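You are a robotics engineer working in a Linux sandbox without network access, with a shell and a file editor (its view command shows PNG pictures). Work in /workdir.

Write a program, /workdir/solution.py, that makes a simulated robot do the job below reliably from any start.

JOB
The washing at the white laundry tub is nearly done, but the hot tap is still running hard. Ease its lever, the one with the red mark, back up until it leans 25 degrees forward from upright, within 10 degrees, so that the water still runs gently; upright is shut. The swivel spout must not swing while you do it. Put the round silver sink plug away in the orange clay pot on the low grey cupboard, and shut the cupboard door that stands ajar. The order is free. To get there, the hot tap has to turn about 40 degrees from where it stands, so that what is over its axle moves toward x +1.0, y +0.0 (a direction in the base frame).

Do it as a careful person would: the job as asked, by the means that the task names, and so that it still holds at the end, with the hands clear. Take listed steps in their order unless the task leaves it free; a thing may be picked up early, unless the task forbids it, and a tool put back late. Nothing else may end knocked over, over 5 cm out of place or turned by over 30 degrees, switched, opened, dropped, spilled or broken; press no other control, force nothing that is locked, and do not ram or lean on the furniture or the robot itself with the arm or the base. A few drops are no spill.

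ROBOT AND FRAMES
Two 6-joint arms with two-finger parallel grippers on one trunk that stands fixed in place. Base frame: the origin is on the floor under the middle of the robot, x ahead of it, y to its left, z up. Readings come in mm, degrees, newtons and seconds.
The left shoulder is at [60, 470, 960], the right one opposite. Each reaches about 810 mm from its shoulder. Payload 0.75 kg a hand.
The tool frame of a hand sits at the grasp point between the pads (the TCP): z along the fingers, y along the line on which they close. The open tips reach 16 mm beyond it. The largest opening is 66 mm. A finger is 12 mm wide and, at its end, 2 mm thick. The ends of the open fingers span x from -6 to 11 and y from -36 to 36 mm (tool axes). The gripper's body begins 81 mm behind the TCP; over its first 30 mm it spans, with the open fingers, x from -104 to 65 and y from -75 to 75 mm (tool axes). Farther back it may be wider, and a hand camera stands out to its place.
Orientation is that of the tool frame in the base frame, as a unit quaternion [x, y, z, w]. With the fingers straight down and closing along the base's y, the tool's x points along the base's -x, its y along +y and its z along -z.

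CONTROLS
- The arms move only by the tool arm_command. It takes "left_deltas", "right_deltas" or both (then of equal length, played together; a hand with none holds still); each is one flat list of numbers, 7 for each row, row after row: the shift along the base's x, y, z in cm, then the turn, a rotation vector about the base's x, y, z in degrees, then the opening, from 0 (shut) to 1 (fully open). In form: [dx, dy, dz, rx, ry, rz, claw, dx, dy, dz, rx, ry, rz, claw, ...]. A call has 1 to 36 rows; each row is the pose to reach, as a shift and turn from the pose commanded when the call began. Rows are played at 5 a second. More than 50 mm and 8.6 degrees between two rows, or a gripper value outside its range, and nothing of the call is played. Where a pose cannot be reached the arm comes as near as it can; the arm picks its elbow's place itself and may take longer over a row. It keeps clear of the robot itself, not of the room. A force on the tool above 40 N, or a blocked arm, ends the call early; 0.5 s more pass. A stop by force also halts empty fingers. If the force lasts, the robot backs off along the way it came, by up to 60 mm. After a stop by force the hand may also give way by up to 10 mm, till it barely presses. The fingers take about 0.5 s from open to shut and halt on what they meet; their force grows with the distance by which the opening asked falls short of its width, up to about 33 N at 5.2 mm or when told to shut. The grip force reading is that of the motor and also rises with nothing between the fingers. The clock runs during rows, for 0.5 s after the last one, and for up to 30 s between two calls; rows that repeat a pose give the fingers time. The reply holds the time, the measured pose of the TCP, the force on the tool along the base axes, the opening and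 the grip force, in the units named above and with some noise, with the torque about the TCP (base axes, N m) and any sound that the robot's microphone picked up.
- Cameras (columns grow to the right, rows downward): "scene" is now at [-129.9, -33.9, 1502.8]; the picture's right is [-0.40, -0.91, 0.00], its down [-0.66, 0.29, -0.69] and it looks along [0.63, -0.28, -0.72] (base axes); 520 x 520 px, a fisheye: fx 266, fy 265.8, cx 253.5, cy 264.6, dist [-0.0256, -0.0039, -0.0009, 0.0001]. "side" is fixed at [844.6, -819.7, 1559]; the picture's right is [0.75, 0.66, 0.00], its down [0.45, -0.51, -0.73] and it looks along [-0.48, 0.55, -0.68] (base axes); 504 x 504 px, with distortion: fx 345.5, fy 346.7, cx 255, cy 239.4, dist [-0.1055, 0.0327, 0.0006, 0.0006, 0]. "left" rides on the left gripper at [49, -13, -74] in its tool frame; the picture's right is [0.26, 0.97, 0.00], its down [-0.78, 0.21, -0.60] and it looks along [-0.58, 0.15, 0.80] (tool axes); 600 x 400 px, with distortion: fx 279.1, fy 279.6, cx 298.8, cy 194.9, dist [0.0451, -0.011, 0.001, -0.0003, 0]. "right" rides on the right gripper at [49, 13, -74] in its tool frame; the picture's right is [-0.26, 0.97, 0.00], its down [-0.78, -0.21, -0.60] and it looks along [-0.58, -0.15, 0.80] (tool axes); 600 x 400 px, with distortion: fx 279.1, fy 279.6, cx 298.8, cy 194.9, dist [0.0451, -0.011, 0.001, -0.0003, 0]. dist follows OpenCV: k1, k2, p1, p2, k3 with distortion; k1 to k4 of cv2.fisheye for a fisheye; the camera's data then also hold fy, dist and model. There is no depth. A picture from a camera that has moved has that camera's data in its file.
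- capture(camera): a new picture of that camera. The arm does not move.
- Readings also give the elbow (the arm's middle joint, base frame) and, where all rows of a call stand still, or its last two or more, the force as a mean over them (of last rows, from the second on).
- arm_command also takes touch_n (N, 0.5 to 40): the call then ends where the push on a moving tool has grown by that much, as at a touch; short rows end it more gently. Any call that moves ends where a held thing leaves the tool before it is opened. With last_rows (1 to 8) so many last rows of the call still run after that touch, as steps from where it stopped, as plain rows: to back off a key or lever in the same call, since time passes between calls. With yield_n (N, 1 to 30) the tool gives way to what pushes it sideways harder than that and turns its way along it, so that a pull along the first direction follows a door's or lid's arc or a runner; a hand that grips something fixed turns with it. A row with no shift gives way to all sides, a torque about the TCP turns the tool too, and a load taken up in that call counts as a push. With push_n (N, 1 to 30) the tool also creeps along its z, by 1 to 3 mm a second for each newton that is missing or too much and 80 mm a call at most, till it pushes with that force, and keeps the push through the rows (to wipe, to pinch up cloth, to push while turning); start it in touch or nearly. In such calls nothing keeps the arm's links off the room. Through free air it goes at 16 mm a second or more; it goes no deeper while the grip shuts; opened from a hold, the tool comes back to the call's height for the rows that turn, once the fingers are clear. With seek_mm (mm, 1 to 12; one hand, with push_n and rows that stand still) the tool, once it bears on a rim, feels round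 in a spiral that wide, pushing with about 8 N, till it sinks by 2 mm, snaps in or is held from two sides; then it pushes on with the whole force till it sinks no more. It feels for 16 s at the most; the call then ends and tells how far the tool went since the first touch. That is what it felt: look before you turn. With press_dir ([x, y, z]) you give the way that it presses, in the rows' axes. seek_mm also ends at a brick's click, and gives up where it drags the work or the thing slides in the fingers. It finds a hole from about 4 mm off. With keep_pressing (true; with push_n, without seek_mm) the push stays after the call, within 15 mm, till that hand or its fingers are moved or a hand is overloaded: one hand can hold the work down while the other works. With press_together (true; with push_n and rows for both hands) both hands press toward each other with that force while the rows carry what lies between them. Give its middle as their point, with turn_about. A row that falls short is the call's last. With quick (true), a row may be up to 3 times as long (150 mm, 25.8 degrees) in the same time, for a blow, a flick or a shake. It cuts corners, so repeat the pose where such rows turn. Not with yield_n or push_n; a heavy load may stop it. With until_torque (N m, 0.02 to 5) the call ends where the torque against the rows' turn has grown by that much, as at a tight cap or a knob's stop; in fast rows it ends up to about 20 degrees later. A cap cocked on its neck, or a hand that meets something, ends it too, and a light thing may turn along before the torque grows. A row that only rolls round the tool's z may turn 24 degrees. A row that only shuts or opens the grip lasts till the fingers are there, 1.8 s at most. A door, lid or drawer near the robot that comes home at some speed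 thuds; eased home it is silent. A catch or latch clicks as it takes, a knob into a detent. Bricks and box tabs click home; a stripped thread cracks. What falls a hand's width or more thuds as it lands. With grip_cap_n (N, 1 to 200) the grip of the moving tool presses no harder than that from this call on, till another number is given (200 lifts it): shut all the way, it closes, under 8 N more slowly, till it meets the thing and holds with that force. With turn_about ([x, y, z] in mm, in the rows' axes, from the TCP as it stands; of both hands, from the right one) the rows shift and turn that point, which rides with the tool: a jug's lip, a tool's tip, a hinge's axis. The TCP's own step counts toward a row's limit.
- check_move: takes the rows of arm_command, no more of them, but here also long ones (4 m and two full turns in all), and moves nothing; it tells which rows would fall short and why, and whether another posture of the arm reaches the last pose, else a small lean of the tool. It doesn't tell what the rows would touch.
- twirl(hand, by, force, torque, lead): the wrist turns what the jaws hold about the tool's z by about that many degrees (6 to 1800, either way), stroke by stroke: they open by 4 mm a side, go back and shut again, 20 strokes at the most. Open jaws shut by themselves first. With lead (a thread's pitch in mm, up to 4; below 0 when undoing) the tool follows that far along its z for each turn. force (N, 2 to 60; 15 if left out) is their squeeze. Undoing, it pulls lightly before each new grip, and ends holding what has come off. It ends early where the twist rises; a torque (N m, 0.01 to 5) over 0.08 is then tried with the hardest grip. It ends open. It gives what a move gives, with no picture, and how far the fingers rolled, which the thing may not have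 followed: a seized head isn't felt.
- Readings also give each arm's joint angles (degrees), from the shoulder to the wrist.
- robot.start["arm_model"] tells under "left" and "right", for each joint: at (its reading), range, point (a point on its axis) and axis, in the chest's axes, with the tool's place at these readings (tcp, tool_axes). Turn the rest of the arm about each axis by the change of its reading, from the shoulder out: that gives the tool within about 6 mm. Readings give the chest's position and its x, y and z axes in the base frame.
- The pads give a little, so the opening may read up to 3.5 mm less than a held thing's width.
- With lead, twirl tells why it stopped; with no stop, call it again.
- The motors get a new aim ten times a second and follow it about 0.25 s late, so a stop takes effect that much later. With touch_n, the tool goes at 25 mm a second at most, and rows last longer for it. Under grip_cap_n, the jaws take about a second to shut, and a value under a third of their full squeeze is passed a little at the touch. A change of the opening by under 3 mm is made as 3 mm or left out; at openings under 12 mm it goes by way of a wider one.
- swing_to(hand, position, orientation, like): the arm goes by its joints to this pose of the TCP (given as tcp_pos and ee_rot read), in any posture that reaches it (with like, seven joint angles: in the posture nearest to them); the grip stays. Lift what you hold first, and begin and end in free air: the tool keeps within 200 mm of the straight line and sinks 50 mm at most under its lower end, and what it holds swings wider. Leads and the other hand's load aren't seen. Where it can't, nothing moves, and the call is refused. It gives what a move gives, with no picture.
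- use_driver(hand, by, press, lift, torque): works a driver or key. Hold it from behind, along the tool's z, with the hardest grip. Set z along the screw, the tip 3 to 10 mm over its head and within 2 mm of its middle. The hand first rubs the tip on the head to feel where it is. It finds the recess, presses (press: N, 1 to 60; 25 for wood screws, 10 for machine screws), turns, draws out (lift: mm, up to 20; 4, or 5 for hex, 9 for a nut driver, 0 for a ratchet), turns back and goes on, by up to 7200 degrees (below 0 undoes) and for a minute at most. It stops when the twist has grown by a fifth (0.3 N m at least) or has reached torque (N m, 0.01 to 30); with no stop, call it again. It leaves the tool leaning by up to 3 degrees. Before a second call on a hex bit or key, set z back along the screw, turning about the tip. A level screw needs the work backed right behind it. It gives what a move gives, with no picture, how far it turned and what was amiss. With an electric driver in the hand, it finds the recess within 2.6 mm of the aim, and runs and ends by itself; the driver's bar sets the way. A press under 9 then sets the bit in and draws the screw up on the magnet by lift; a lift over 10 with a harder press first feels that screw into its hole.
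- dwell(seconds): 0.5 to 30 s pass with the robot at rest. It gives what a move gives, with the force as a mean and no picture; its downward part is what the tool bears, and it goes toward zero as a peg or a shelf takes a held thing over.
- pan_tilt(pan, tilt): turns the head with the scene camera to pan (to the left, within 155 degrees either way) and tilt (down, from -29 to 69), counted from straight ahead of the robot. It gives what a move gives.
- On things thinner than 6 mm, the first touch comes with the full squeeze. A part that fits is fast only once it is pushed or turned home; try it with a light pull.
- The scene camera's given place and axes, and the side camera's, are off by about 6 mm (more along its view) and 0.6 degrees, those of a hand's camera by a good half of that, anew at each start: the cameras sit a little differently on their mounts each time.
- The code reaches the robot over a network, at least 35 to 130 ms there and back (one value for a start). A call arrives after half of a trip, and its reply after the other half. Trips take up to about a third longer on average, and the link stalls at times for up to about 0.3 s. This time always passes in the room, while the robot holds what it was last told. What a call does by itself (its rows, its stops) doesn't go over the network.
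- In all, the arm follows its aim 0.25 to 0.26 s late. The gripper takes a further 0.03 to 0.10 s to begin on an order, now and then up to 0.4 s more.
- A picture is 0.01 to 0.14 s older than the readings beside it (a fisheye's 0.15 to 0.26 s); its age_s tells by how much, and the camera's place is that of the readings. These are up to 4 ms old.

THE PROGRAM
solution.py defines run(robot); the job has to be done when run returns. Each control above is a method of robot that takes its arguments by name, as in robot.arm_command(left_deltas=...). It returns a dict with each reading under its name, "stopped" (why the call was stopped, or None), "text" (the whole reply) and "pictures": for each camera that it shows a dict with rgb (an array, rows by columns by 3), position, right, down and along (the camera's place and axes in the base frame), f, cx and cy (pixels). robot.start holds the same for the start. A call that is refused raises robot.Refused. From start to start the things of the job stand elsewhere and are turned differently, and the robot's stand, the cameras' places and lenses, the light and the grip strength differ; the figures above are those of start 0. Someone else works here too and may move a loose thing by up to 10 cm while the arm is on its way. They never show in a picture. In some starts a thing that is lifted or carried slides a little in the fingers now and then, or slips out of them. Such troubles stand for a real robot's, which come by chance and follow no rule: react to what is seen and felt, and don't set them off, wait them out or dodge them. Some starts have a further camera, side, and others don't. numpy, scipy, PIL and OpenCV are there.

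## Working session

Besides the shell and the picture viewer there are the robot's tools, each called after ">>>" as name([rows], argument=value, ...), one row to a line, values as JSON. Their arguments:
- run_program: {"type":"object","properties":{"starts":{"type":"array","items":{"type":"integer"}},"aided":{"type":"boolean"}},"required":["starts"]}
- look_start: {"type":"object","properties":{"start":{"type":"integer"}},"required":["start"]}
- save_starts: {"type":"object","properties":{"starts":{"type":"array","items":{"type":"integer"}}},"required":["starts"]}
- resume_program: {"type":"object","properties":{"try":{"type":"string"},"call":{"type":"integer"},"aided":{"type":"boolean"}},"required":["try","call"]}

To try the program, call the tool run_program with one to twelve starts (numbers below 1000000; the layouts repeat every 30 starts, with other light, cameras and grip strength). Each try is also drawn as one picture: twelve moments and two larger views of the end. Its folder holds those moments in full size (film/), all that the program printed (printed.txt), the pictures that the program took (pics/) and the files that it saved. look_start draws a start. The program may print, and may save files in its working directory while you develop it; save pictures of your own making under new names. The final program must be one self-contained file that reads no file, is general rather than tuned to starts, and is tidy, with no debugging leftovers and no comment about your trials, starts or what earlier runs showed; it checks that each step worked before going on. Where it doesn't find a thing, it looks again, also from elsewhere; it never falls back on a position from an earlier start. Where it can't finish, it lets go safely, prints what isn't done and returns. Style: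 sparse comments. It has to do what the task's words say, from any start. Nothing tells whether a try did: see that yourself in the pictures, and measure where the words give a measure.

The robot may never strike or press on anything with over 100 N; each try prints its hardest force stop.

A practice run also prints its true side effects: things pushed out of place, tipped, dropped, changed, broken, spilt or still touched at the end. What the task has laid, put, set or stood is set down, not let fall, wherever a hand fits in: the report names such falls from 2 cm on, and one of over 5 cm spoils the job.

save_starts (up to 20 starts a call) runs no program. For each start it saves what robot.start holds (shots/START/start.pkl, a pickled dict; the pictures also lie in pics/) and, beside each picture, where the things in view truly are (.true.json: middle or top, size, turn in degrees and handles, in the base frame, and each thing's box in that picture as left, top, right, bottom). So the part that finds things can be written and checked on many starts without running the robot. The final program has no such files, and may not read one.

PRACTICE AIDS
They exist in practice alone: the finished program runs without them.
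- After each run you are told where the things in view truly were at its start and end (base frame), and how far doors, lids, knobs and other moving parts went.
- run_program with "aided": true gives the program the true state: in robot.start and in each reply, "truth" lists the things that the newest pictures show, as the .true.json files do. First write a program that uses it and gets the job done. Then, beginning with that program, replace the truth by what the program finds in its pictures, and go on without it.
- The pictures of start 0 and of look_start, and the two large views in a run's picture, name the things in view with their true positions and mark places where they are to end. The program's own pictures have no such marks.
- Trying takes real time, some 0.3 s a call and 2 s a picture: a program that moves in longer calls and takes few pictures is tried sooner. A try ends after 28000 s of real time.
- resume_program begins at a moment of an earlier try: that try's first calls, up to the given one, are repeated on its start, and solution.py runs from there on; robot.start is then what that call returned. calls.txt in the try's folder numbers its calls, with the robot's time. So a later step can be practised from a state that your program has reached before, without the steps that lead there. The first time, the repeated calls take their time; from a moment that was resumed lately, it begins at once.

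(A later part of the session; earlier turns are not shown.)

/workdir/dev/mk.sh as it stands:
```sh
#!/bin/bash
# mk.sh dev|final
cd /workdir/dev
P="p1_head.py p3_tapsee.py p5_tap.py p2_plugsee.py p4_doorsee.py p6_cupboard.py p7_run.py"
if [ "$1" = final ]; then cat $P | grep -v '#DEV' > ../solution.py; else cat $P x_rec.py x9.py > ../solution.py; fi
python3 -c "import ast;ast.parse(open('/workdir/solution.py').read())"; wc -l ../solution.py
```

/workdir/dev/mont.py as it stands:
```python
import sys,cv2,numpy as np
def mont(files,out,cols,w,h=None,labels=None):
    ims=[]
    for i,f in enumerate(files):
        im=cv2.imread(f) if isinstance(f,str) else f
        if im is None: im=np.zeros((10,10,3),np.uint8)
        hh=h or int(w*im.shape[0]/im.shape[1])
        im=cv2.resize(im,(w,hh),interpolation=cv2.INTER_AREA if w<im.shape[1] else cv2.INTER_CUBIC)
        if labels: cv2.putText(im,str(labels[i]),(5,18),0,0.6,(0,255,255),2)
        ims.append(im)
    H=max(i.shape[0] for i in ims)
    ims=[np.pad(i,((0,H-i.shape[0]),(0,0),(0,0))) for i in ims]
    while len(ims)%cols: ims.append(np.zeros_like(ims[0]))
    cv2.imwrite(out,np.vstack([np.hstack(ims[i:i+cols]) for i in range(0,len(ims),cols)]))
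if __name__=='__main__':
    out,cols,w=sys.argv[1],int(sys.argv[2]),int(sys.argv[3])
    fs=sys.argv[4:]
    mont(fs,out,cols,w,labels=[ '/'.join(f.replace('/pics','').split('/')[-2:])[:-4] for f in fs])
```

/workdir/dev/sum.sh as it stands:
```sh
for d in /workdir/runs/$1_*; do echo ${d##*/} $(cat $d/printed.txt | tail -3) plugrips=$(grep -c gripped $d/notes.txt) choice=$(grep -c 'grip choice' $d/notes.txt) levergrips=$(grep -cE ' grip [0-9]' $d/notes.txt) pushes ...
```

>>> run_program(starts=[20,21,22,23,24,25,26,27,28,29])

```text
start 20: the program ran to its end; ended at 109 s after 72 calls; force stops 0; side effects: none; picture: runs/021_start20/film.png
truly, at the start (base frame, mm): hot tap middle [815.0, -417.0, 919.0], turned to 65.0 degrees (shut 0.0, open 85.0); plug middle [578.0, 179.0, 813.0], turned -17.0 degrees; clay pot middle [570.0, 28.0, 858.0], turned 180.0 degrees; right low cupboard door middle [391.0, 46.0, 441.0], turned to 25.0 degrees (shut 0.0, open 108.0); tap spout middle [756.0, -480.0, 1130.0], turned to 0.0 degrees (shut 0.0, open 60.0); sponge middle [570.0, -82.0, 816.0]
truly, at the end (base frame, mm): hot tap middle [826.0, -417.0, 929.0], turned to 23.9 degrees (shut 0.0, open 85.0); plug middle [570.0, 28.0, 821.0], turned -30.0 degrees; clay pot middle [570.0, 28.0, 858.0], turned -180.0 degrees; right low cupboard door middle [476.0, 61.0, 441.0], turned to 0.0 degrees (shut 0.0, open 108.0); tap spout middle [756.0, -480.0, 1130.0], turned to 0.0 degrees (shut 0.0, open 60.0); sponge middle [570.0, -82.0, 816.0]
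truly, parts that move: hot tap turns from 0 (shut) to 85 (open) degrees: 65 at the start, 23.9 to 65 on the way, 23.9 at the end; right low cupboard door turns from 0 (shut) to 108 (open) degrees: 25 at the start, 0 to 25 on the way, 0 at the end; tap spout turns from 0 (shut) to 60 (open) degrees: 0 at the start, 0 to 0 on the way, 0 at the end; cold tap turns from 0 (shut) to 85 (open) degrees: 0 at the start, 0 to 0 on the way, 0 at the end; left low cupboard door turns from 0 (shut) to 108 (open) degrees: 0 at the start, 0 to 0 on the way, 0 at the end

start 21: the program ran to its end; ended at 110 s after 77 calls; force stops 0; side effects: none; picture: runs/021_start21/film.png
truly, at the start (base frame, mm): hot tap middle [815.0, -417.0, 919.0], turned to 65.0 degrees (shut 0.0, open 85.0); plug middle [644.0, 198.0, 813.0], turned -156.0 degrees; clay pot middle [608.0, 60.0, 858.0], turned 180.0 degrees; right low cupboard door middle [391.0, 46.0, 441.0], turned to 25.0 degrees (shut 0.0, open 108.0); tap spout middle [756.0, -480.0, 1130.0], turned to 0.0 degrees (shut 0.0, open 60.0)
truly, at the end (base frame, mm): hot tap middle [826.0, -417.0, 929.0], turned to 23.2 degrees (shut 0.0, open 85.0); plug middle [608.0, 60.0, 821.0], turned -165.0 degrees; clay pot middle [608.0, 60.0, 858.0], turned -180.0 degrees; right low cupboard door middle [476.0, 61.0, 441.0], turned to -0.0 degrees (shut 0.0, open 108.0); tap spout middle [756.0, -480.0, 1130.0], turned to 0.0 degrees (shut 0.0, open 60.0); sponge middle [608.0, -50.0, 816.0]
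truly, parts that move: hot tap turns from 0 (shut) to 85 (open) degrees: 65 at the start, 23.2 to 65 on the way, 23.2 at the end; right low cupboard door turns from 0 (shut) to 108 (open) degrees: 25 at the start, -0 to 25 on the way, -0 at the end; tap spout turns from 0 (shut) to 60 (open) degrees: 0 at the start, 0 to 0 on the way, 0 at the end; cold tap turns from 0 (shut) to 85 (open) degrees: 0 at the start, 0 to 0 on the way, 0 at the end

start 22: the program ran to its end; ended at 118 s after 81 calls; force stops 0; side effects: none; picture: runs/021_start22/film.png
truly, at the start (base frame, mm): hot tap middle [815.0, -417.0, 919.0], turned to 65.0 degrees (shut 0.0, open 85.0); plug middle [519.0, 205.0, 813.0], turned -93.0 degrees; clay pot middle [609.0, 60.0, 858.0], turned 180.0 degrees; right low cupboard door middle [391.0, 46.0, 441.0], turned to 25.0 degrees (shut 0.0, open 108.0); tap spout middle [756.0, -480.0, 1130.0], turned to 0.0 degrees (shut 0.0, open 60.0)
truly, at the end (base frame, mm): hot tap middle [826.0, -417.0, 929.0], turned to 23.2 degrees (shut 0.0, open 85.0); plug middle [608.0, 60.0, 821.0], turned -98.0 degrees; clay pot middle [609.0, 60.0, 858.0], turned 179.0 degrees; right low cupboard door middle [476.0, 61.0, 441.0], turned to 0.0 degrees (shut 0.0, open 108.0); tap spout middle [756.0, -480.0, 1130.0], turned to 0.0 degrees (shut 0.0, open 60.0); sponge middle [609.0, -50.0, 816.0]
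truly, parts that move: hot tap turns from 0 (shut) to 85 (open) degrees: 65 at the start, 23.2 to 65 on the way, 23.2 at the end; right low cupboard door turns from 0 (shut) to 108 (open) degrees: 25 at the start, 0 to 25 on the way, 0 at the end; tap spout turns from 0 (shut) to 60 (open) degrees: 0 at the start, 0 to 0 on the way, 0 at the end; cold tap turns from 0 (shut) to 85 (open) degrees: 0 at the start, 0 to 0 on the way, 0 at the end; left low cupboard door turns from 0 (shut) to 108 (open) degrees: 0 at the start, 0 to 0 on the way, 0 at the end

start 23: the program ran to its end; ended at 161 s after 119 calls; force stops 0; side effects: none; picture: runs/021_start23/film.png
truly, at the start (base frame, mm): hot tap middle [815.0, -467.0, 919.0], turned to 65.0 degrees (shut 0.0, open 85.0); plug middle [570.0, 135.0, 813.0], turned 178.0 degrees; clay pot middle [546.0, 10.0, 858.0], turned 180.0 degrees; right low cupboard door middle [391.0, -4.0, 441.0], turned to 25.0 degrees (shut 0.0, open 108.0); tap spout middle [756.0, -530.0, 1130.0], turned to 0.0 degrees (shut 0.0, open 60.0); sponge middle [546.0, -100.0, 816.0]
truly, at the end (base frame, mm): hot tap middle [826.0, -467.0, 929.0], turned to 22.5 degrees (shut 0.0, open 85.0); plug middle [544.0, 11.0, 821.0], turned 162.0 degrees; clay pot middle [545.0, 11.0, 858.0], turned -178.0 degrees; right low cupboard door middle [476.0, 11.0, 441.0], turned to 0.0 degrees (shut 0.0, open 108.0); tap spout middle [756.0, -530.0, 1130.0], turned to 0.0 degrees (shut 0.0, open 60.0); sponge middle [546.0, -100.0, 816.0]
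truly, parts that move: hot tap turns from 0 (shut) to 85 (open) degrees: 65 at the start, 22.5 to 65 on the way, 22.5 at the end; right low cupboard door turns from 0 (shut) to 108 (open) degrees: 25 at the start, 0 to 25 on the way, 0 at the end; tap spout turns from 0 (shut) to 60 (open) degrees: 0 at the start, 0 to 0 on the way, 0 at the end; cold tap turns from 0 (shut) to 85 (open) degrees: 0 at the start, 0 to 0 on the way, 0 at the end; left low cupboard door turns from 0 (shut) to 108 (open) degrees: 0 at the start, 0 to 0 on the way, 0 at the end

start 24: the program ran to its end; ended at 114 s after 73 calls; force stops 0; side effects: none; picture: runs/021_start24/film.png
truly, at the start (base frame, mm): hot tap middle [815.0, -466.0, 919.0], turned to 65.0 degrees (shut 0.0, open 85.0); plug middle [545.0, 131.0, 813.0], turned 150.0 degrees; clay pot middle [570.0, -21.0, 858.0], turned -180.0 degrees; right low cupboard door middle [391.0, -4.0, 441.0], turned to 25.0 degrees (shut 0.0, open 108.0); tap spout middle [756.0, -530.0, 1130.0], turned to 0.0 degrees (shut 0.0, open 60.0); sponge middle [570.0, -131.0, 816.0]
truly, at the end (base frame, mm): hot tap middle [826.0, -466.0, 929.0], turned to 22.1 degrees (shut 0.0, open 85.0); plug middle [569.0, -22.0, 821.0], turned 146.0 degrees; clay pot middle [568.0, -22.0, 858.0], turned -178.0 degrees; right low cupboard door middle [476.0, 11.0, 441.0], turned to -0.0 degrees (shut 0.0, open 108.0); tap spout middle [756.0, -530.0, 1130.0], turned to 0.0 degrees (shut 0.0, open 60.0); sponge middle [570.0, -131.0, 816.0]
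truly, parts that move: hot tap turns from 0 (shut) to 85 (open) degrees: 65 at the start, 22.1 to 65 on the way, 22.1 at the end; right low cupboard door turns from 0 (shut) to 108 (open) degrees: 25 at the start, -0 to 25 on the way, -0 at the end; tap spout turns from 0 (shut) to 60 (open) degrees: 0 at the start, 0 to 0 on the way, 0 at the end; cold tap turns from 0 (shut) to 85 (open) degrees: 0 at the start, 0 to 0 on the way, 0 at the end

start 25: the program ran to its end; ended at 129 s after 87 calls; force stops 0; side effects: none; picture: runs/021_start25/film.png
truly, at the start (base frame, mm): hot tap middle [815.0, -417.0, 919.0], turned to 65.0 degrees (shut 0.0, open 85.0); plug middle [671.0, 194.0, 813.0], turned 130.0 degrees; clay pot middle [640.0, 60.0, 858.0], turned 180.0 degrees; right low cupboard door middle [391.0, 46.0, 441.0], turned to 25.0 degrees (shut 0.0, open 108.0); tap spout middle [756.0, -480.0, 1130.0], turned to 0.0 degrees (shut 0.0, open 60.0)
truly, at the end (base frame, mm): hot tap middle [825.0, -417.0, 929.0], turned to 24.9 degrees (shut 0.0, open 85.0); plug middle [640.0, 59.0, 821.0], turned 117.0 degrees; clay pot middle [640.0, 60.0, 858.0], turned 180.0 degrees; right low cupboard door middle [476.0, 61.0, 441.0], turned to -0.0 degrees (shut 0.0, open 108.0); tap spout middle [756.0, -480.0, 1130.0], turned to 0.0 degrees (shut 0.0, open 60.0)
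truly, parts that move: hot tap turns from 0 (shut) to 85 (open) degrees: 65 at the start, 18 to 65 on the way, 24.9 at the end; right low cupboard door turns from 0 (shut) to 108 (open) degrees: 25 at the start, -0 to 25 on the way, -0 at the end; tap spout turns from 0 (shut) to 60 (open) degrees: 0 at the start, 0 to 0 on the way, 0 at the end; cold tap turns from 0 (shut) to 85 (open) degrees: 0 at the start, 0 to 0 on the way, 0 at the end

start 26: the program ran to its end; ended at 113 s after 79 calls; force stops 0; side effects: none; picture: runs/021_start26/film.png
truly, at the start (base frame, mm): hot tap middle [815.0, -416.0, 919.0], turned to 65.0 degrees (shut 0.0, open 85.0); plug middle [638.0, 192.0, 813.0], turned 0.0 degrees; clay pot middle [628.0, 60.0, 858.0], turned -180.0 degrees; right low cupboard door middle [391.0, 46.0, 441.0], turned to 25.0 degrees (shut 0.0, open 108.0); tap spout middle [756.0, -480.0, 1130.0], turned to 0.0 degrees (shut 0.0, open 60.0)
truly, at the end (base frame, mm): hot tap middle [826.0, -416.0, 929.0], turned to 24.0 degrees (shut 0.0, open 85.0); plug middle [628.0, 62.0, 821.0], turned -7.0 degrees; clay pot middle [628.0, 61.0, 858.0], turned 179.0 degrees; right low cupboard door middle [476.0, 61.0, 441.0], turned to 0.0 degrees (shut 0.0, open 108.0); tap spout middle [756.0, -480.0, 1130.0], turned to 0.0 degrees (shut 0.0, open 60.0)
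truly, parts that move: hot tap turns from 0 (shut) to 85 (open) degrees: 65 at the start, 24 to 65 on the way, 24 at the end; right low cupboard door turns from 0 (shut) to 108 (open) degrees: 25 at the start, 0 to 25 on the way, 0 at the end; tap spout turns from 0 (shut) to 60 (open) degrees: 0 at the start, 0 to 0 on the way, 0 at the end; cold tap turns from 0 (shut) to 85 (open) degrees: 0 at the start, 0 to 0 on the way, 0 at the end

start 27: the program ran to its end; ended at 111 s after 72 calls; force stops 0; side effects: none; picture: runs/021_start27/film.png
truly, at the start (base frame, mm): hot tap middle [815.0, -416.0, 919.0], turned to 65.0 degrees (shut 0.0, open 85.0); plug middle [574.0, 209.0, 813.0], turned 46.0 degrees; clay pot middle [628.0, 60.0, 858.0], turned -180.0 degrees; right low cupboard door middle [391.0, 46.0, 441.0], turned to 25.0 degrees (shut 0.0, open 108.0); tap spout middle [756.0, -480.0, 1130.0], turned to 0.0 degrees (shut 0.0, open 60.0)
truly, at the end (base frame, mm): hot tap middle [826.0, -416.0, 929.0], turned to 22.2 degrees (shut 0.0, open 85.0); plug middle [628.0, 61.0, 821.0], turned 42.0 degrees; clay pot middle [628.0, 61.0, 858.0], turned -180.0 degrees; right low cupboard door middle [476.0, 61.0, 441.0], turned to 0.0 degrees (shut 0.0, open 108.0); tap spout middle [756.0, -480.0, 1130.0], turned to 0.0 degrees (shut 0.0, open 60.0)
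truly, parts that move: hot tap turns from 0 (shut) to 85 (open) degrees: 65 at the start, 22.2 to 65 on the way, 22.2 at the end; right low cupboard door turns from 0 (shut) to 108 (open) degrees: 25 at the start, 0 to 25 on the way, 0 at the end; tap spout turns from 0 (shut) to 60 (open) degrees: 0 at the start, 0 to 0 on the way, 0 at the end; cold tap turns from 0 (shut) to 85 (open) degrees: 0 at the start, 0 to 0 on the way, 0 at the end

start 28: the program ran to its end; ended at 111 s after 70 calls; force stops 0; side effects: none; picture: runs/021_start28/film.png
truly, at the start (base frame, mm): hot tap middle [815.0, -417.0, 919.0], turned to 65.0 degrees (shut 0.0, open 85.0); plug middle [523.0, 170.0, 813.0], turned -3.0 degrees; clay pot middle [591.0, 60.0, 858.0], turned 180.0 degrees; right low cupboard door middle [391.0, 46.0, 441.0], turned to 25.0 degrees (shut 0.0, open 108.0); tap spout middle [756.0, -480.0, 1130.0], turned to 0.0 degrees (shut 0.0, open 60.0); sponge middle [591.0, -50.0, 816.0]
truly, at the end (base frame, mm): hot tap middle [826.0, -417.0, 929.0], turned to 21.4 degrees (shut 0.0, open 85.0); plug middle [590.0, 59.0, 821.0], turned -1.0 degrees; clay pot middle [590.0, 60.0, 858.0], turned -179.0 degrees; right low cupboard door middle [476.0, 61.0, 441.0], turned to 0.0 degrees (shut 0.0, open 108.0); tap spout middle [756.0, -480.0, 1130.0], turned to 0.0 degrees (shut 0.0, open 60.0); sponge middle [591.0, -50.0, 816.0]
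truly, parts that move: hot tap turns from 0 (shut) to 85 (open) degrees: 65 at the start, 21.4 to 65.1 on the way, 21.4 at the end; right low cupboard door turns from 0 (shut) to 108 (open) degrees: 25 at the start, 0 to 25 on the way, 0 at the end; tap spout turns from 0 (shut) to 60 (open) degrees: 0 at the start, 0 to 0 on the way, 0 at the end; cold tap turns from 0 (shut) to 85 (open) degrees: 0 at the start, 0 to 0 on the way, 0 at the end

start 29: the program ran to its end; ended at 123 s after 89 calls; force stops 0; side effects: none; picture: runs/021_start29/film.png
truly, at the start (base frame, mm): hot tap middle [815.0, -367.0, 919.0], turned to 65.0 degrees (shut 0.0, open 85.0); plug middle [569.0, 256.0, 813.0], turned 42.0 degrees; clay pot middle [570.0, 84.0, 858.0], turned 180.0 degrees; right low cupboard door middle [391.0, 96.0, 441.0], turned to 25.0 degrees (shut 0.0, open 108.0); tap spout middle [756.0, -430.0, 1130.0], turned to 0.0 degrees (shut 0.0, open 60.0); sponge middle [570.0, -26.0, 816.0]
truly, at the end (base frame, mm): hot tap middle [825.0, -367.0, 929.0], turned to 25.4 degrees (shut 0.0, open 85.0); plug middle [565.0, 102.0, 821.0], turned 61.0 degrees; clay pot middle [565.0, 102.0, 858.0], turned -173.0 degrees; right low cupboard door middle [476.0, 111.0, 441.0], turned to 0.0 degrees (shut 0.0, open 108.0); tap spout middle [756.0, -430.0, 1130.0], turned to 0.0 degrees (shut 0.0, open 60.0); sponge middle [570.0, -26.0, 816.0]
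truly, parts that move: hot tap turns from 0 (shut) to 85 (open) degrees: 65 at the start, 25.4 to 65 on the way, 25.4 at the end; right low cupboard door turns from 0 (shut) to 108 (open) degrees: 25 at the start, 0 to 25 on the way, 0 at the end; tap spout turns from 0 (shut) to 60 (open) degrees: 0 at the start, 0 to 0 on the way, 0 at the end; cold tap turns from 0 (shut) to 85 (open) degrees: 0 at the start, 0 to 0 on the way, 0 at the end
```

```bash
cd /workdir/runs; cat 021_*/printed.txt; ls 021_start29 021_start29/pics | head -50; sed -n '44,90p' 021_start29/calls.txt | cut -c1-170; grep -il 'left the tool' 021_*/*.txt
```

```text
021_start29:
calls.txt
film
film.png
pics
printed.txt
solution.py

021_start29/pics:
000_left.json
000_left.png
000_right.json
000_right.png
000_scene.json
000_scene.png
000_side.json
000_side.png
001_left.json
001_left.png
002_right.json
002_right.png
004_right.json
004_right.png
007_right.json
007_right.png
009_right.json
009_right.png
011_right.json
011_right.png
025_right.json
025_right.png
033_left.json
033_left.png
037_left.json
037_left.png
052_left.json
052_left.png
056_left.json
056_left.png
058_left.json
058_left.png
061_left.json
061_left.png
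063_left.json
063_left.png
067_left.json
067_left.png
069_left.json
069_left.png
071_left.json
44 70.2 s swing_to
45 70.3 s capture
46 74.0 s swing_to
47 74.0 s capture
48 75.3 s swing_to
49 75.3 s capture
50 77.1 s arm_command
51 77.1 s capture
52 78.7 s arm_command
53 83.2 s swing_to
54 83.2 s capture
55 85.2 s arm_command
56 85.2 s capture
57 87.2 s arm_command
58 87.3 s capture
59 88.7 s arm_command
60 88.8 s capture
61 90.0 s arm_command
62 90.9 s arm_command
63 91.9 s arm_command
64 91.9 s capture
65 92.9 s arm_command
66 94.5 s arm_command
67 97.7 s arm_command
68 101.2 s arm_command
69 102.2 s arm_command
70 103.1 s arm_command
71 103.2 s capture
72 104.5 s arm_command
73 105.5 s arm_command
74 105.5 s capture
75 107.5 s arm_command
76 107.5 s capture
77 109.7 s arm_command
78 110.7 s arm_command
79 111.7 s arm_command
80 112.7 s arm_command
81 113.6 s arm_command
82 113.7 s capture
83 115.0 s arm_command
84 117.4 s arm_command
85 118.5 s arm_command
86 119.9 s arm_command
87 121.0 s arm_command
88 121.1 s capture
89 123.3 s swing_to
```

```bash
cd /workdir/dev; ls ../runs/021_start29/pics/*.png | xargs -n1 basename | tail -14 | tr '\n' ' '; python3 - <<'E'
import glob,cv2
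from mont import mont
F=sorted(glob.glob('../runs/021_start29/pics/*_left.png'))[-12:]
mont([cv2.imread(f) for f in F],'m1.png',4,340,labels=[f[-12:-9] for f in F])
E
```

```text
056_left.png 058_left.png 061_left.png 063_left.png 067_left.png 069_left.png 071_left.png 074_left.png 078_left.png 087_left.png 090_left.png 093_left.png 100_left.png 107_left.png 
```

View /workdir/dev/m1.png

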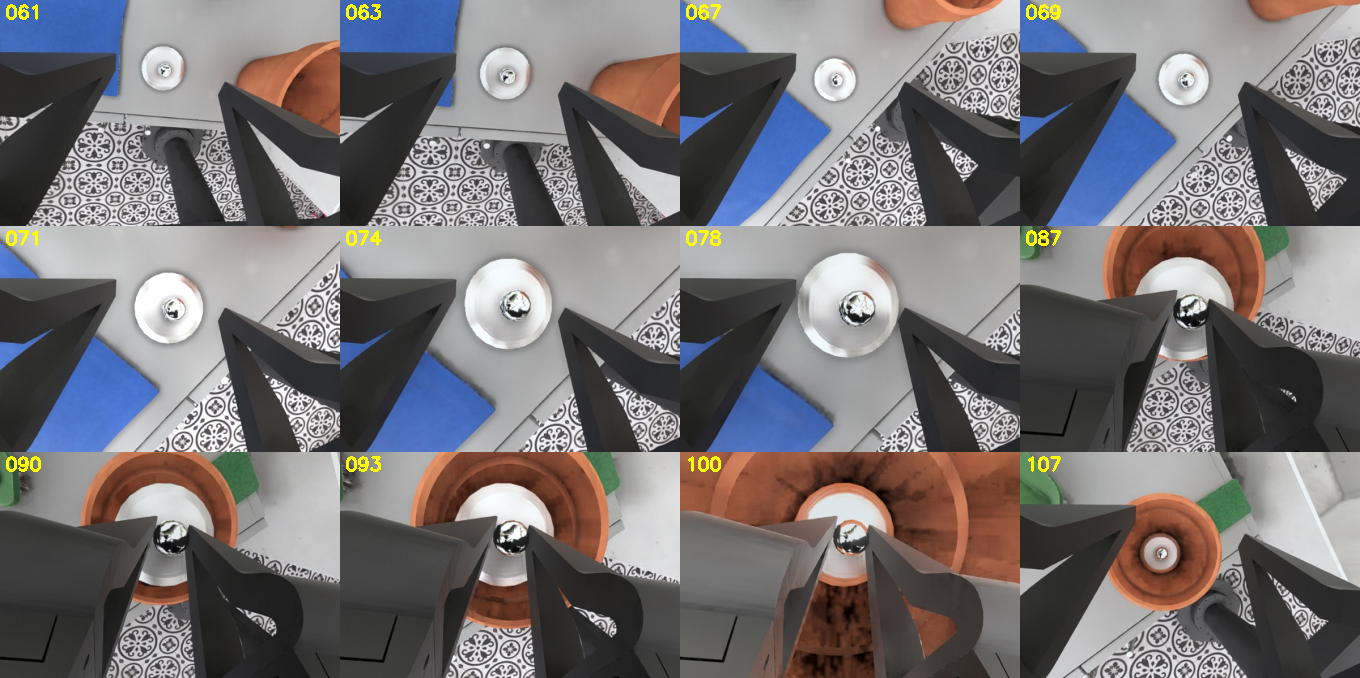

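```bash
cd /workdir/dev; ./mk.sh dev
```

```text
1008 ../solution.py
```

>>> run_program(starts=[29,23], aided=true)

```text
start 29: the program ran to its end; ended at 123 s after 90 calls; force stops 0; side effects: none; picture: runs/022_start29/film.png
truly, at the start (base frame, mm): hot tap middle [815.0, -367.0, 919.0], turned to 65.0 degrees (shut 0.0, open 85.0); plug middle [569.0, 256.0, 813.0], turned 42.0 degrees; clay pot middle [570.0, 84.0, 858.0], turned 180.0 degrees; right low cupboard door middle [391.0, 96.0, 441.0], turned to 25.0 degrees (shut 0.0, open 108.0); tap spout middle [756.0, -430.0, 1130.0], turned to 0.0 degrees (shut 0.0, open 60.0); sponge middle [570.0, -26.0, 816.0]
truly, at the end (base frame, mm): hot tap middle [826.0, -367.0, 929.0], turned to 23.4 degrees (shut 0.0, open 85.0); plug middle [572.0, 91.0, 821.0], turned 60.0 degrees; clay pot middle [572.0, 91.0, 858.0], turned -179.0 degrees; right low cupboard door middle [476.0, 111.0, 441.0], turned to 0.0 degrees (shut 0.0, open 108.0); tap spout middle [756.0, -430.0, 1130.0], turned to 0.0 degrees (shut 0.0, open 60.0); sponge middle [570.0, -26.0, 816.0]
truly, parts that move: hot tap turns from 0 (shut) to 85 (open) degrees: 65 at the start, 23.4 to 65 on the way, 23.4 at the end; right low cupboard door turns from 0 (shut) to 108 (open) degrees: 25 at the start, 0 to 25 on the way, 0 at the end; tap spout turns from 0 (shut) to 60 (open) degrees: 0 at the start, 0 to 0 on the way, 0 at the end; cold tap turns from 0 (shut) to 85 (open) degrees: 0 at the start, 0 to 0 on the way, 0 at the end

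start 23: the program ran to its end; ended at 107 s after 75 calls; force stops 0; side effects: none; picture: runs/022_start23/film.png
truly, at the start (base frame, mm): hot tap middle [815.0, -467.0, 919.0], turned to 65.0 degrees (shut 0.0, open 85.0); plug middle [570.0, 135.0, 813.0], turned 178.0 degrees; clay pot middle [546.0, 10.0, 858.0], turned 180.0 degrees; right low cupboard door middle [391.0, -4.0, 441.0], turned to 25.0 degrees (shut 0.0, open 108.0); tap spout middle [756.0, -530.0, 1130.0], turned to 0.0 degrees (shut 0.0, open 60.0); sponge middle [546.0, -100.0, 816.0]
truly, at the end (base frame, mm): hot tap middle [827.0, -467.0, 929.0], turned to 20.5 degrees (shut 0.0, open 85.0); plug middle [545.0, 11.0, 821.0], turned 167.0 degrees; clay pot middle [545.0, 11.0, 858.0], turned -178.0 degrees; right low cupboard door middle [476.0, 11.0, 441.0], turned to 0.0 degrees (shut 0.0, open 108.0); tap spout middle [756.0, -530.0, 1130.0], turned to 0.0 degrees (shut 0.0, open 60.0); sponge middle [546.0, -100.0, 816.0]
truly, parts that move: hot tap turns from 0 (shut) to 85 (open) degrees: 65 at the start, 20.5 to 65 on the way, 20.5 at the end; right low cupboard door turns from 0 (shut) to 108 (open) degrees: 25 at the start, 0 to 25 on the way, 0 at the end; tap spout turns from 0 (shut) to 60 (open) degrees: 0 at the start, 0 to 0 on the way, 0 at the end; cold tap turns from 0 (shut) to 85 (open) degrees: 0 at the start, 0 to 0 on the way, 0 at the end; left low cupboard door turns from 0 (shut) to 108 (open) degrees: 0 at the start, 0 to 0 on the way, 0 at the end
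```

```bash
cd /workdir/runs; bash ../dev/sum.sh 022; sed -n '/gripped/,$p' 022_start29/notes.txt | sed -E 's/tap=[0-9.]+ door=[-0-9.]+ //' | cut -c1-220; grep -E 'carry|choice|lost' 022_start23/notes.txt | sed -E 's/tap=[0-9.]+ door=[-0-9.]+ //; s/(carry \[[^]]*\] \[[^]]*\] [0-9.]+) \[[^]]*\] \[[^]]*\]/\1/; s/; the commanded.*one//' | cut -c1-200
```

```text
022_start23 plugrips=1 choice=1 levergrips=1 pushes=1 checks=0.73 0
022_start29 plugrips=1 choice=3 levergrips=1 pushes=1 checks=0.77 0
66 gripped 19.6 | plug=[569. 256. 814.]  pot=[570.  84. 858.]
67 carry [565.2 252.4 925.7] [-1.1 0.2 -2.4] 19.6 [ 16.3 26.8 76.8 21.7 59.3 125.9] [-0.2 -0.3 -9.2] None | plug=[566. 256. 944.]/1  pot=[570.  84. 858.]
68 carry [563.8 98.6 925.7] [-0.1 0.6 1.4] 19.3 [ 34.8 43.2 46.3 4.9 69.2 165.5] [-24.2 17.9 -5.9] None | plug=[562. 103. 945.]/6  pot=[570.  84. 858.]
69 pot [574.4 84.5 792.7] (0, 121, 0.99) | plug=[563. 103. 945.]/6  pot=[570.  84. 858.]
70 carry [574.4 84.5 925.7] [ 1.9 -0.6 0.2] 19.3 [ 34.8 45. 44.3 6.7 65.2 164.5] [-18.8 13.8 -2.7] None | plug=[576.  88. 944.]/2  pot=[570.  84. 858.]
71 pot [574.5 84.7 792.7] (2, 183, 0.98) | plug=[576.  88. 944.]/2  pot=[570.  84. 858.]
75 carry [574.5 84.7 895.7] [ 0.2 -0.7 -0.4] 19.3 [ 34.9 45.2 49.8 6.9 59.9 163.7] [ 1.4 0.1 -9.1] None | plug=[575.  89. 914.]/3  pot=[570.  84. 858.]
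76 pot [572. 83. 792.7] (1, 132, 0.99) | plug=[575.  89. 914.]/3  pot=[570.  84. 858.]
81 carry [572. 83. 860.7] [1.1 0.5 3.2] 19.3 [ 34.9 45.9 54.6 7.8 54.2 162.6] [-10.9 6.6 10.1] None | plug=[574.  88. 882.]/3  pot=[570.  86. 858.]/1
82 pot [570.2 83.4 792.7] (2, 105, 0.99) | plug=[574.  88. 882.]/3  pot=[570.  86. 858.]/1
89 check [578.3 93.3 792.7] 0.7716382787754518 True | plug=[572.  91. 821.]  pot=[572.  91. 858.]
46 grip choice (33.0, -12, 58) | plug=[570. 135. 813.]  pot=[546.  10. 858.]
60 carry [570.2 137.8 928.8] [-0.4 0.8 0.5] 19.4 None | plug=[567. 136. 946.]  pot=[546.  10. 858.]
62 carry [549.4 12.5 928.8] [ 1.1 -0.3 -1.8] 19.4 None | plug=[547.   8. 943.]/2  pot=[546.  10. 858.]
64 carry [545.7 15.2 898.8] [-0.6 -1. -1.5] 19.4 None | plug=[542.  10. 914.]/2  pot=[546.  10. 858.]
67 carry [546.6 14.8 871.8] [ 0.3 -0.7 1.2] 19.4 None | plug=[544.  10. 889.]/2  pot=[546.  10. 858.]
```

```bash
cd /workdir/dev; awk '{printf "%s:%s ", $1, substr($4,1,1)}' ../runs/021_start23/calls.txt; echo; python3 - <<'E'
import glob,cv2
from mont import mont
F=sorted(glob.glob('../runs/021_start23/pics/*_left.png'))[5:]
print(len(F))
mont([cv2.imread(f) for f in F],'m1.png',6,225,labels=[f[-12:-9] for f in F])
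E
ls ../runs/021_start23/pics/*_right.png | wc -l; ls ../runs/021_start25/pics/*_right.png | wc -l
```

```text
1:c 2:c 3:s 4:c 5:a 6:c 7:a 8:c 9:a 10:c 11:a 12:a 13:a 14:a 15:a 16:a 17:a 18:a 19:a 20:a 21:c 22:a 23:a 24:a 25:s 26:s 27:c 28:s 29:a 30:c 31:a 32:a 33:a 34:a 35:a 36:a 37:a 38:a 39:a 40:a 41:s 42:c 43:s 44:s 45:c 46:s 47:c 48:a 49:c 50:a 51:c 52:a 53:c 54:a 55:c 56:a 57:a 58:a 59:a 60:a 61:a 62:a 63:c 64:a 65:c 66:s 67:c 68:s 69:c 70:a 71:c 72:a 73:c 74:a 75:c 76:a 77:c 78:a 79:a 80:a 81:a 82:a 83:a 84:a 85:c 86:a 87:c 88:s 89:c 90:s 91:c 92:a 93:c 94:a 95:c 96:a 97:c 98:a 99:c 100:a 101:a 102:a 103:a 104:a 105:a 106:c 107:a 108:a 109:c 110:a 111:a 112:c 113:a 114:a 115:a 116:a 117:a 118:c 119:s 
26
7
10
```

View /workdir/dev/m1.png

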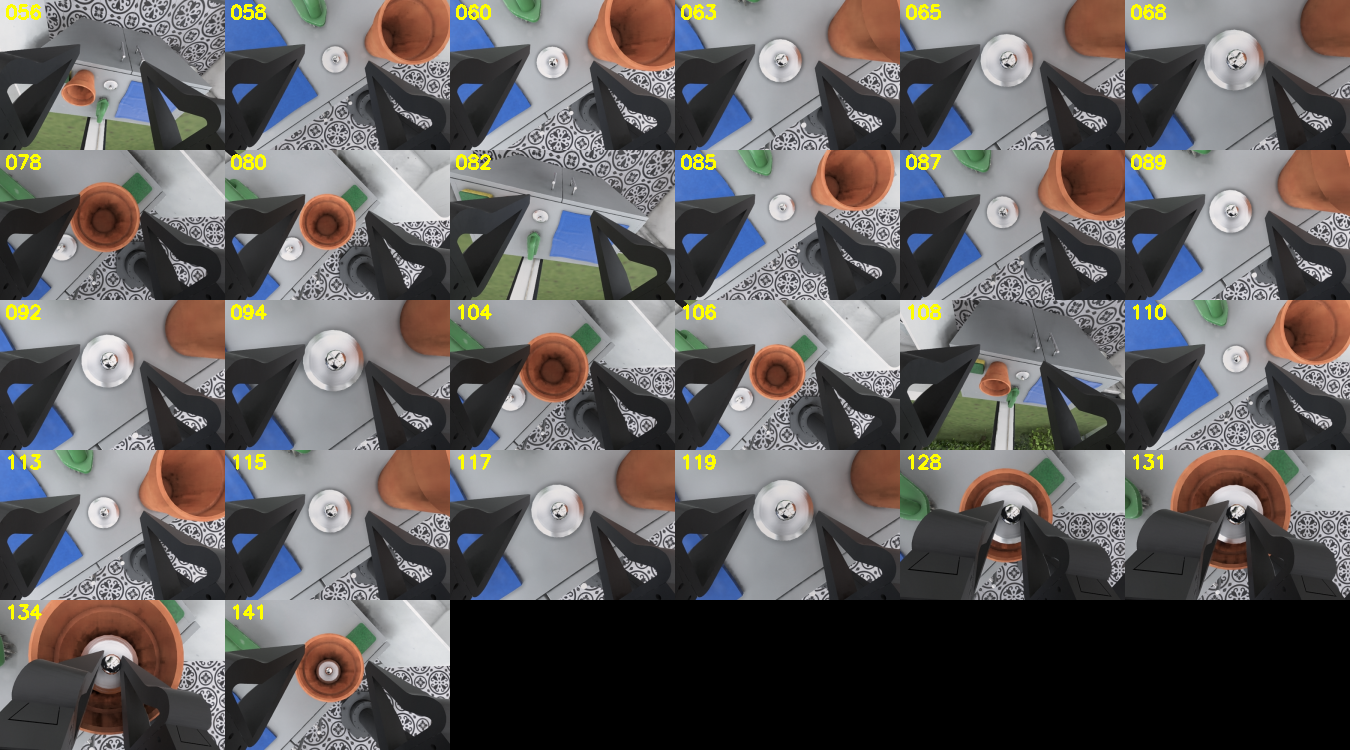

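```bash
cd /workdir/dev; ls; cat mk.sh; cat p6_cupboard.py; cat p7_run.py
```

```text
base.py
caps.py
d1.py
d2.py
d3.py
d4.py
d5.py
ds.py
e1.py
e2.py
e3.py
e5.py
f1.py
final_v1.py
g1.py
g2.py
g3.py
g4.py
g5.py
g6.py
id1.py
id1b.py
k1.py
k2.py
k3.py
kin.py
lg.py
m1.png
m2.png
m3.png
mk.sh
mont.py
o1.txt
o2.txt
ov1.py
p1_head.py
p2_old.py
p2_plugsee.py
p3_tapsee.py
p4_doorsee.py
p5_tap.py
p6_cupboard.py
p7_run.py
sum.sh
summ.py
t1.py
t2.py
t3.py
t4.py
t5.py
t6.py
t7.pkl
t7.py
t8.py
t9.py
taps.sh
tapset.pkl
x1.py
x2.py
x3.py
x4.py
x5.py
x6.py
x7.py
x8.py
x9.py
x_common.py
x_rec.py
#!/bin/bash
# mk.sh dev|final
cd /workdir/dev
P="p1_head.py p3_tapsee.py p5_tap.py p2_plugsee.py p4_doorsee.py p6_cupboard.py p7_run.py"
if [ "$1" = final ]; then cat $P | grep -v '#DEV' > ../solution.py; else cat $P x_rec.py x9.py > ../solution.py; fi
python3 -c "import ast;ast.parse(open('/workdir/solution.py').read())"; wc -l ../solution.py
# ---------------------------------------------------------------- the door

PUSH_RADIUS, PUSH_DEPTH = 290.0, 38.0
FINGERTIP = np.array([TIP_X[1], 0, TIP_Z])
LOOKOUTS = [((215, -385, 140), 90), ((290, -280, 170), 90), ((200, -440, 140), 78), ((330, -340, 170), 75),
            ((300, -120, 170), 90)]


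def survey(hand, find, name, pot=None, first=0):
    """Look down on the cupboard from one place after another until find(view, pot) has a result."""
    for offset, dip in LOOKOUTS[first:] + LOOKOUTS[:first]:
        hand.swing(hand.chain.shoulder + offset, aim(0, dip))
        view = hand.look()
        seen = find_pot(view)
        pot = pot if seen is None else seen
        found = None if pot is None else find(view, pot)
        note('survey', name, seen, vars(found) if isinstance(found, Door) else found)  #DEV
        if found is not None:
            return found, pot
    raise Failed(f"{name} is not to be seen")


def from_above(hand, point, dip, lead):
    """Tool axes with the camera on top. Heading off the arm's line by lead keeps the wrist's roll in its range."""
    return aim(heading(point - hand.chain.shoulder) + lead, dip, 180)


def push_door(hand, door, pot, beyond):
    """Lower the shut fingers before the door and push it along its arc until its catch clicks."""
    def pose(angle, out, up=-PUSH_DEPTH, dip=None, lead=25):
        point = door.hinge + PUSH_RADIUS * door.along(angle) - out * door.through(angle) + up * UP
        R = from_above(hand, point, dip or min(60 + angle, 85), lead)
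        return point - R @ FINGERTIP, R

    def off_door(points):
        return (points - door.hinge) @ door.through(door.angle)

    hand.swing(*pose(door.angle, 55, 210, 45, 40))
    hand.move(*pose(door.angle, 55, 140, 45, 40), within=10)
    strip = find_strip(hand.look(), pot, lambda p: door.spans(p, door.angle) & (np.abs(off_door(p)) < 55))
    note('near strip', strip, None if strip is None else off_door(strip[0]))  #DEV
    if strip is None:
        return
    door.hinge = door.hinge + off_door(strip[0].mean(0)) * door.through(door.angle)
    hand.set_claw(0.0)
    angle = door.angle
    if hand.move(*pose(angle, 35, 25)) and hand.move(*pose(angle, 35), step=10):
        for angle in np.linspace(door.angle, 0, int(door.angle / 5) + 2)[1:]:
            hand.move(*pose(angle, 0), step=7, within=np.inf)
            note('push', round(angle, 1), hand.pos, hand.q, hand.force, hand.stopped, 'click' in hand.text)  #DEV
            if hand.stopped or "click" in hand.text:
                break
        else:
            hand.move(*pose(0, -beyond), step=3, within=np.inf, touch_n=25)
            note('press', hand.pos, hand.force, hand.stopped, 'click' in hand.text)  #DEV
    hand.move(hand.pos - 20 * door.through(angle), within=10)
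    hand.rise(door.hinge[2] + 180)
    hand.set_claw(1.0)


def shut_door(hand):
    door, pot = survey(hand, see_door, "the door that stands ajar")
    for beyond in (10, 20, 30):
        push_door(hand, door, pot, beyond)
        door, pot = survey(hand, lambda view, pot: see_door(view, pot, door), "the door", pot)
        if door.angle < 2.5:
            return
    raise Failed(f"the door stands open by {door.angle:.0f} degrees")


# ---------------------------------------------------------------- the plug

KNOB_IN_TOOL = np.array([2.0, 0, 6.5])
OVER_RIM = UP * (POT_HEIGHT + 18)
LEAD, LET_GO = 12, 0.45


def box(*spans):
    grid = np.meshgrid(*(np.linspace(a, b, int((b - a) / 8) + 2) for a, b in spans))
    return np.stack(grid, -1).reshape(-1, 3)


def clearance(pos, R, claw, pot):
    """The least distance between the hand at this pose and the pot's wall."""
    body = np.vstack([*finger_corners(66 * claw, np.arange(0, 98, 3)),
                      box((-104, 30), (-75, 75), (-111, -81)), box((30, 68), (-33, 7), (-111, -64))])
    points = pos + body @ R.T - pot
    section = np.c_[np.hypot(points[:, 0], points[:, 1]), points[:, 2]] - [POT_OUTSIDE[0] - 3.5, 0]
    wall = np.array([POT_RADIUS - POT_OUTSIDE[0], POT_HEIGHT - 3])
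    nearest = np.clip(section @ wall / (wall @ wall), 0, 1)[:, None] * wall
    return np.linalg.norm(section - nearest, axis=1).min() - 4


def on_knob(foot, R):
    """Where the TCP is when it holds the plug's knob with the plug's foot here."""
    return foot + UP * KNOB_Z - R @ KNOB_IN_TOOL


def steepest(hand, foot):
    """The steepest dip that holds the plug here with the elbow still bent, which keeps the force reading low."""
    spare = {}
    for dip in range(76, 29, -2):
        R = from_above(hand, foot, dip, LEAD)
        spare[dip] = min(hand.chain.spare_reach(on_knob(foot, R), R), 26)
    return max(spare, key=spare.get)


def choose_grip(hand, plug, pot):
    """The lead and the tool axes for the grip that keeps the hand clear of the pot."""
    options, level = [], max(steepest(hand, pot + OVER_RIM), 52)
    for lead in (-LEAD, LEAD, -25, 25, -40, 40, -60, 60, -80, 80):
        for dip in (46, 52, 58, 64, 70):
            R = from_above(hand, plug, dip, lead)
            spare = hand.chain.spare_reach(on_knob(plug + UP * 160, R), R)
            if spare > 8:
                room = clearance(on_knob(plug, R), R, 1.0, pot)
                merit = min(room, 25) + 0.3 * min(spare, 30) - 0.05 * abs(lead) - 0.2 * abs(dip - level)
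                options.append((merit, lead, dip))
    if not options:
        raise Failed("the plug is out of reach")
    _, lead, dip = max(options)
    note('grip choice', max(options))  #DEV
    return lead, from_above(hand, plug, dip, lead)


def grip_plug(hand, plug, pot):
    """Come down on the plug's knob and grip it. Gives the plug, the pot and the hand's lead, or None."""
    for _ in range(4):
        lead, R = choose_grip(hand, plug, pot)
        hand.swing(on_knob(plug + UP * 160, R), R)
        for height in (110, 50, 18, 0, 0):
            view = hand.look()
            before, plug = plug, find_plug(view, plug, 150)
            if plug is None:
                note('plug lost', height)  #DEV
                return None
            pot = np.r_[pot[:2], plug[2]]
            seen = follow_pot(view, pot)
            pot = pot if seen is None else seen
            room = clearance(on_knob(plug, R), R, 1.0, pot)
            note('approach', height, plug, seen, round(room), hand.pos, hand.q, hand.force)  #DEV
            if np.linalg.norm((plug - before)[:2]) > 10 + height / 6 or room < 4:
                break
            if not hand.move(on_knob(plug + UP * height, R), R, step=12, within=3 + height / 20):
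                break
        else:
            hand.set_claw(0.0)
            note('gripped', hand.width)  #DEV
            return (plug, pot, lead) if holds_plug(hand) else None
        hand.rise(plug[2] + 180)
    return None


def holds_plug(hand):
    return hand.claw == 0 and 8 < hand.width < 30


def carry(hand, foot, R, **options):
    """Bring the held plug's foot to this place. False if the plug is lost or the way is blocked."""
    for _ in range(2):
        arrived = hand.move(on_knob(foot, R), R, **options)
        note('carry', foot, hand.pos - on_knob(foot, R), hand.width, hand.q, hand.force, hand.stopped)  #DEV
        if arrived or not holds_plug(hand):
            break
    return arrived and holds_plug(hand)


def pot_beside_plug(hand, pot):
    view = hand.look()
    knob = hand.pos + hand.R @ KNOB_IN_TOOL
    view.hide(knob - UP * (KNOB_Z - PLUG_RIM_Z) + CIRCLE * (PLUG_RADIUS + 3))
    seen = follow_pot(view, pot)
    note('pot', seen, getattr(view, 'dbg', None))  #DEV
    return seen


def lower_plug(hand, plug, pot, lead):
    """Lift the plug over the pot, lower it as far as the hand fits in and let go. Gives the pot, or None."""
    away = unit(plug - pot) * max(0, POT_RADIUS + PLUG_RADIUS + 15 - np.linalg.norm(plug - pot))
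    if not carry(hand, plug + away + OVER_RIM, hand.R, step=12):
        return None
    for _ in range(4):
        R = from_above(hand, pot, steepest(hand, pot + OVER_RIM), np.sign(lead) * LEAD)
        depths = (h for h in range(12, 110, 2) if clearance(on_knob(pot + UP * h, R), R, LET_GO, pot) > 4)
        for height in (OVER_RIM, UP * (POT_HEIGHT - 12), UP * next(depths, 110)):
            if not carry(hand, pot + height, R, step=12 if height is OVER_RIM else 7, within=3):
                return None
            seen = pot_beside_plug(hand, pot)
            before, pot = pot, pot if seen is None else seen
            if np.linalg.norm(pot - before) > 10 or (seen is None and height is OVER_RIM):
                break
        else:
            hand.set_claw(LET_GO)
            return pot
        hand.rise(on_knob(pot + OVER_RIM, R)[2])
        if seen is None:
            carry(hand, pot + OVER_RIM + UP * 50 - 90 * unit(R[:, 2] * [1, 1, 0]), R)
            pot = pot_beside_plug(hand, pot)
            if pot is None:
                break
    return None


def put_back(hand, plug, R):
    """Set the plug down where it was taken from."""
    hand.rise(on_knob(plug + OVER_RIM, R)[2])
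    if carry(hand, plug + OVER_RIM, R):
        carry(hand, plug, R, step=8)


def check_pot(hand, pot, lead):
    """Look into the pot from above: is the plug in it?"""
    for height in (170, 220):
        R = from_above(hand, pot, min(steepest(hand, pot + UP * height), 56), np.sign(lead) * LEAD)
        hand.move(on_knob(pot + UP * height, R) - 10 * R[:, 2], R, within=12)
        view = hand.look()
        seen = follow_pot(view, pot)
        ok = seen is not None and plug_in_pot(view, seen); note('check', seen, view.dbg, ok)  #DEV
        if seen is not None:
            pot = seen
            if plug_in_pot(view, pot):
                return True
    return False


def let_go(hand, z):
    """Open the fingers a little, rise to this height, and open them fully there."""
    if hand.claw < LET_GO:
        hand.set_claw(LET_GO)
    hand.rise(z)
    hand.set_claw(1.0)


def stow_plug(hand):
    pot = None
    for attempt in range(5):
        plug, pot = survey(hand, spot_plug, "the plug", pot, attempt)
        gripped = grip_plug(hand, plug, pot)
        if gripped:
            (plug, pot, lead), R = gripped, hand.R
            try:
                seen = lower_plug(hand, plug, pot, lead)
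                pot = pot if seen is None else seen
            finally:
                if holds_plug(hand):
                    put_back(hand, plug, R)
        let_go(hand, pot[2] + 190)
        if gripped and check_pot(hand, pot, lead):
            return
    raise Failed("the plug could not be brought into the pot")


def leave_cupboard(hand):
    """Let go, rise clear of the cupboard and return to the first lookout."""
    offset, dip = LOOKOUTS[0]
    if hand.claw < 1 or hand.pos[2] < hand.chain.shoulder[2]:
        let_go(hand, hand.chain.shoulder[2] + 30)
    hand.swing(hand.chain.shoulder + offset, aim(0, dip))


# ---------------------------------------------------------------- the job

def run(robot):
    left, right = Hand(robot, "left"), Hand(robot, "right")
    for hand in (left, right):
        hand.calibrate()
    for hand, step, leave, task in ((right, ease_tap, leave_tap, "ease the hot tap back"),
                                    (left, shut_door, leave_cupboard, "shut the cupboard door"),
                                    (left, stow_plug, leave_cupboard, "put the plug into the pot")):
        for action, name in ((step, task), (leave, f"draw the {hand.side} hand back")):
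            try:
                action(hand)
            except (Failed, robot.Refused) as why:
                print(f"Not done: {name} ({why})")
```

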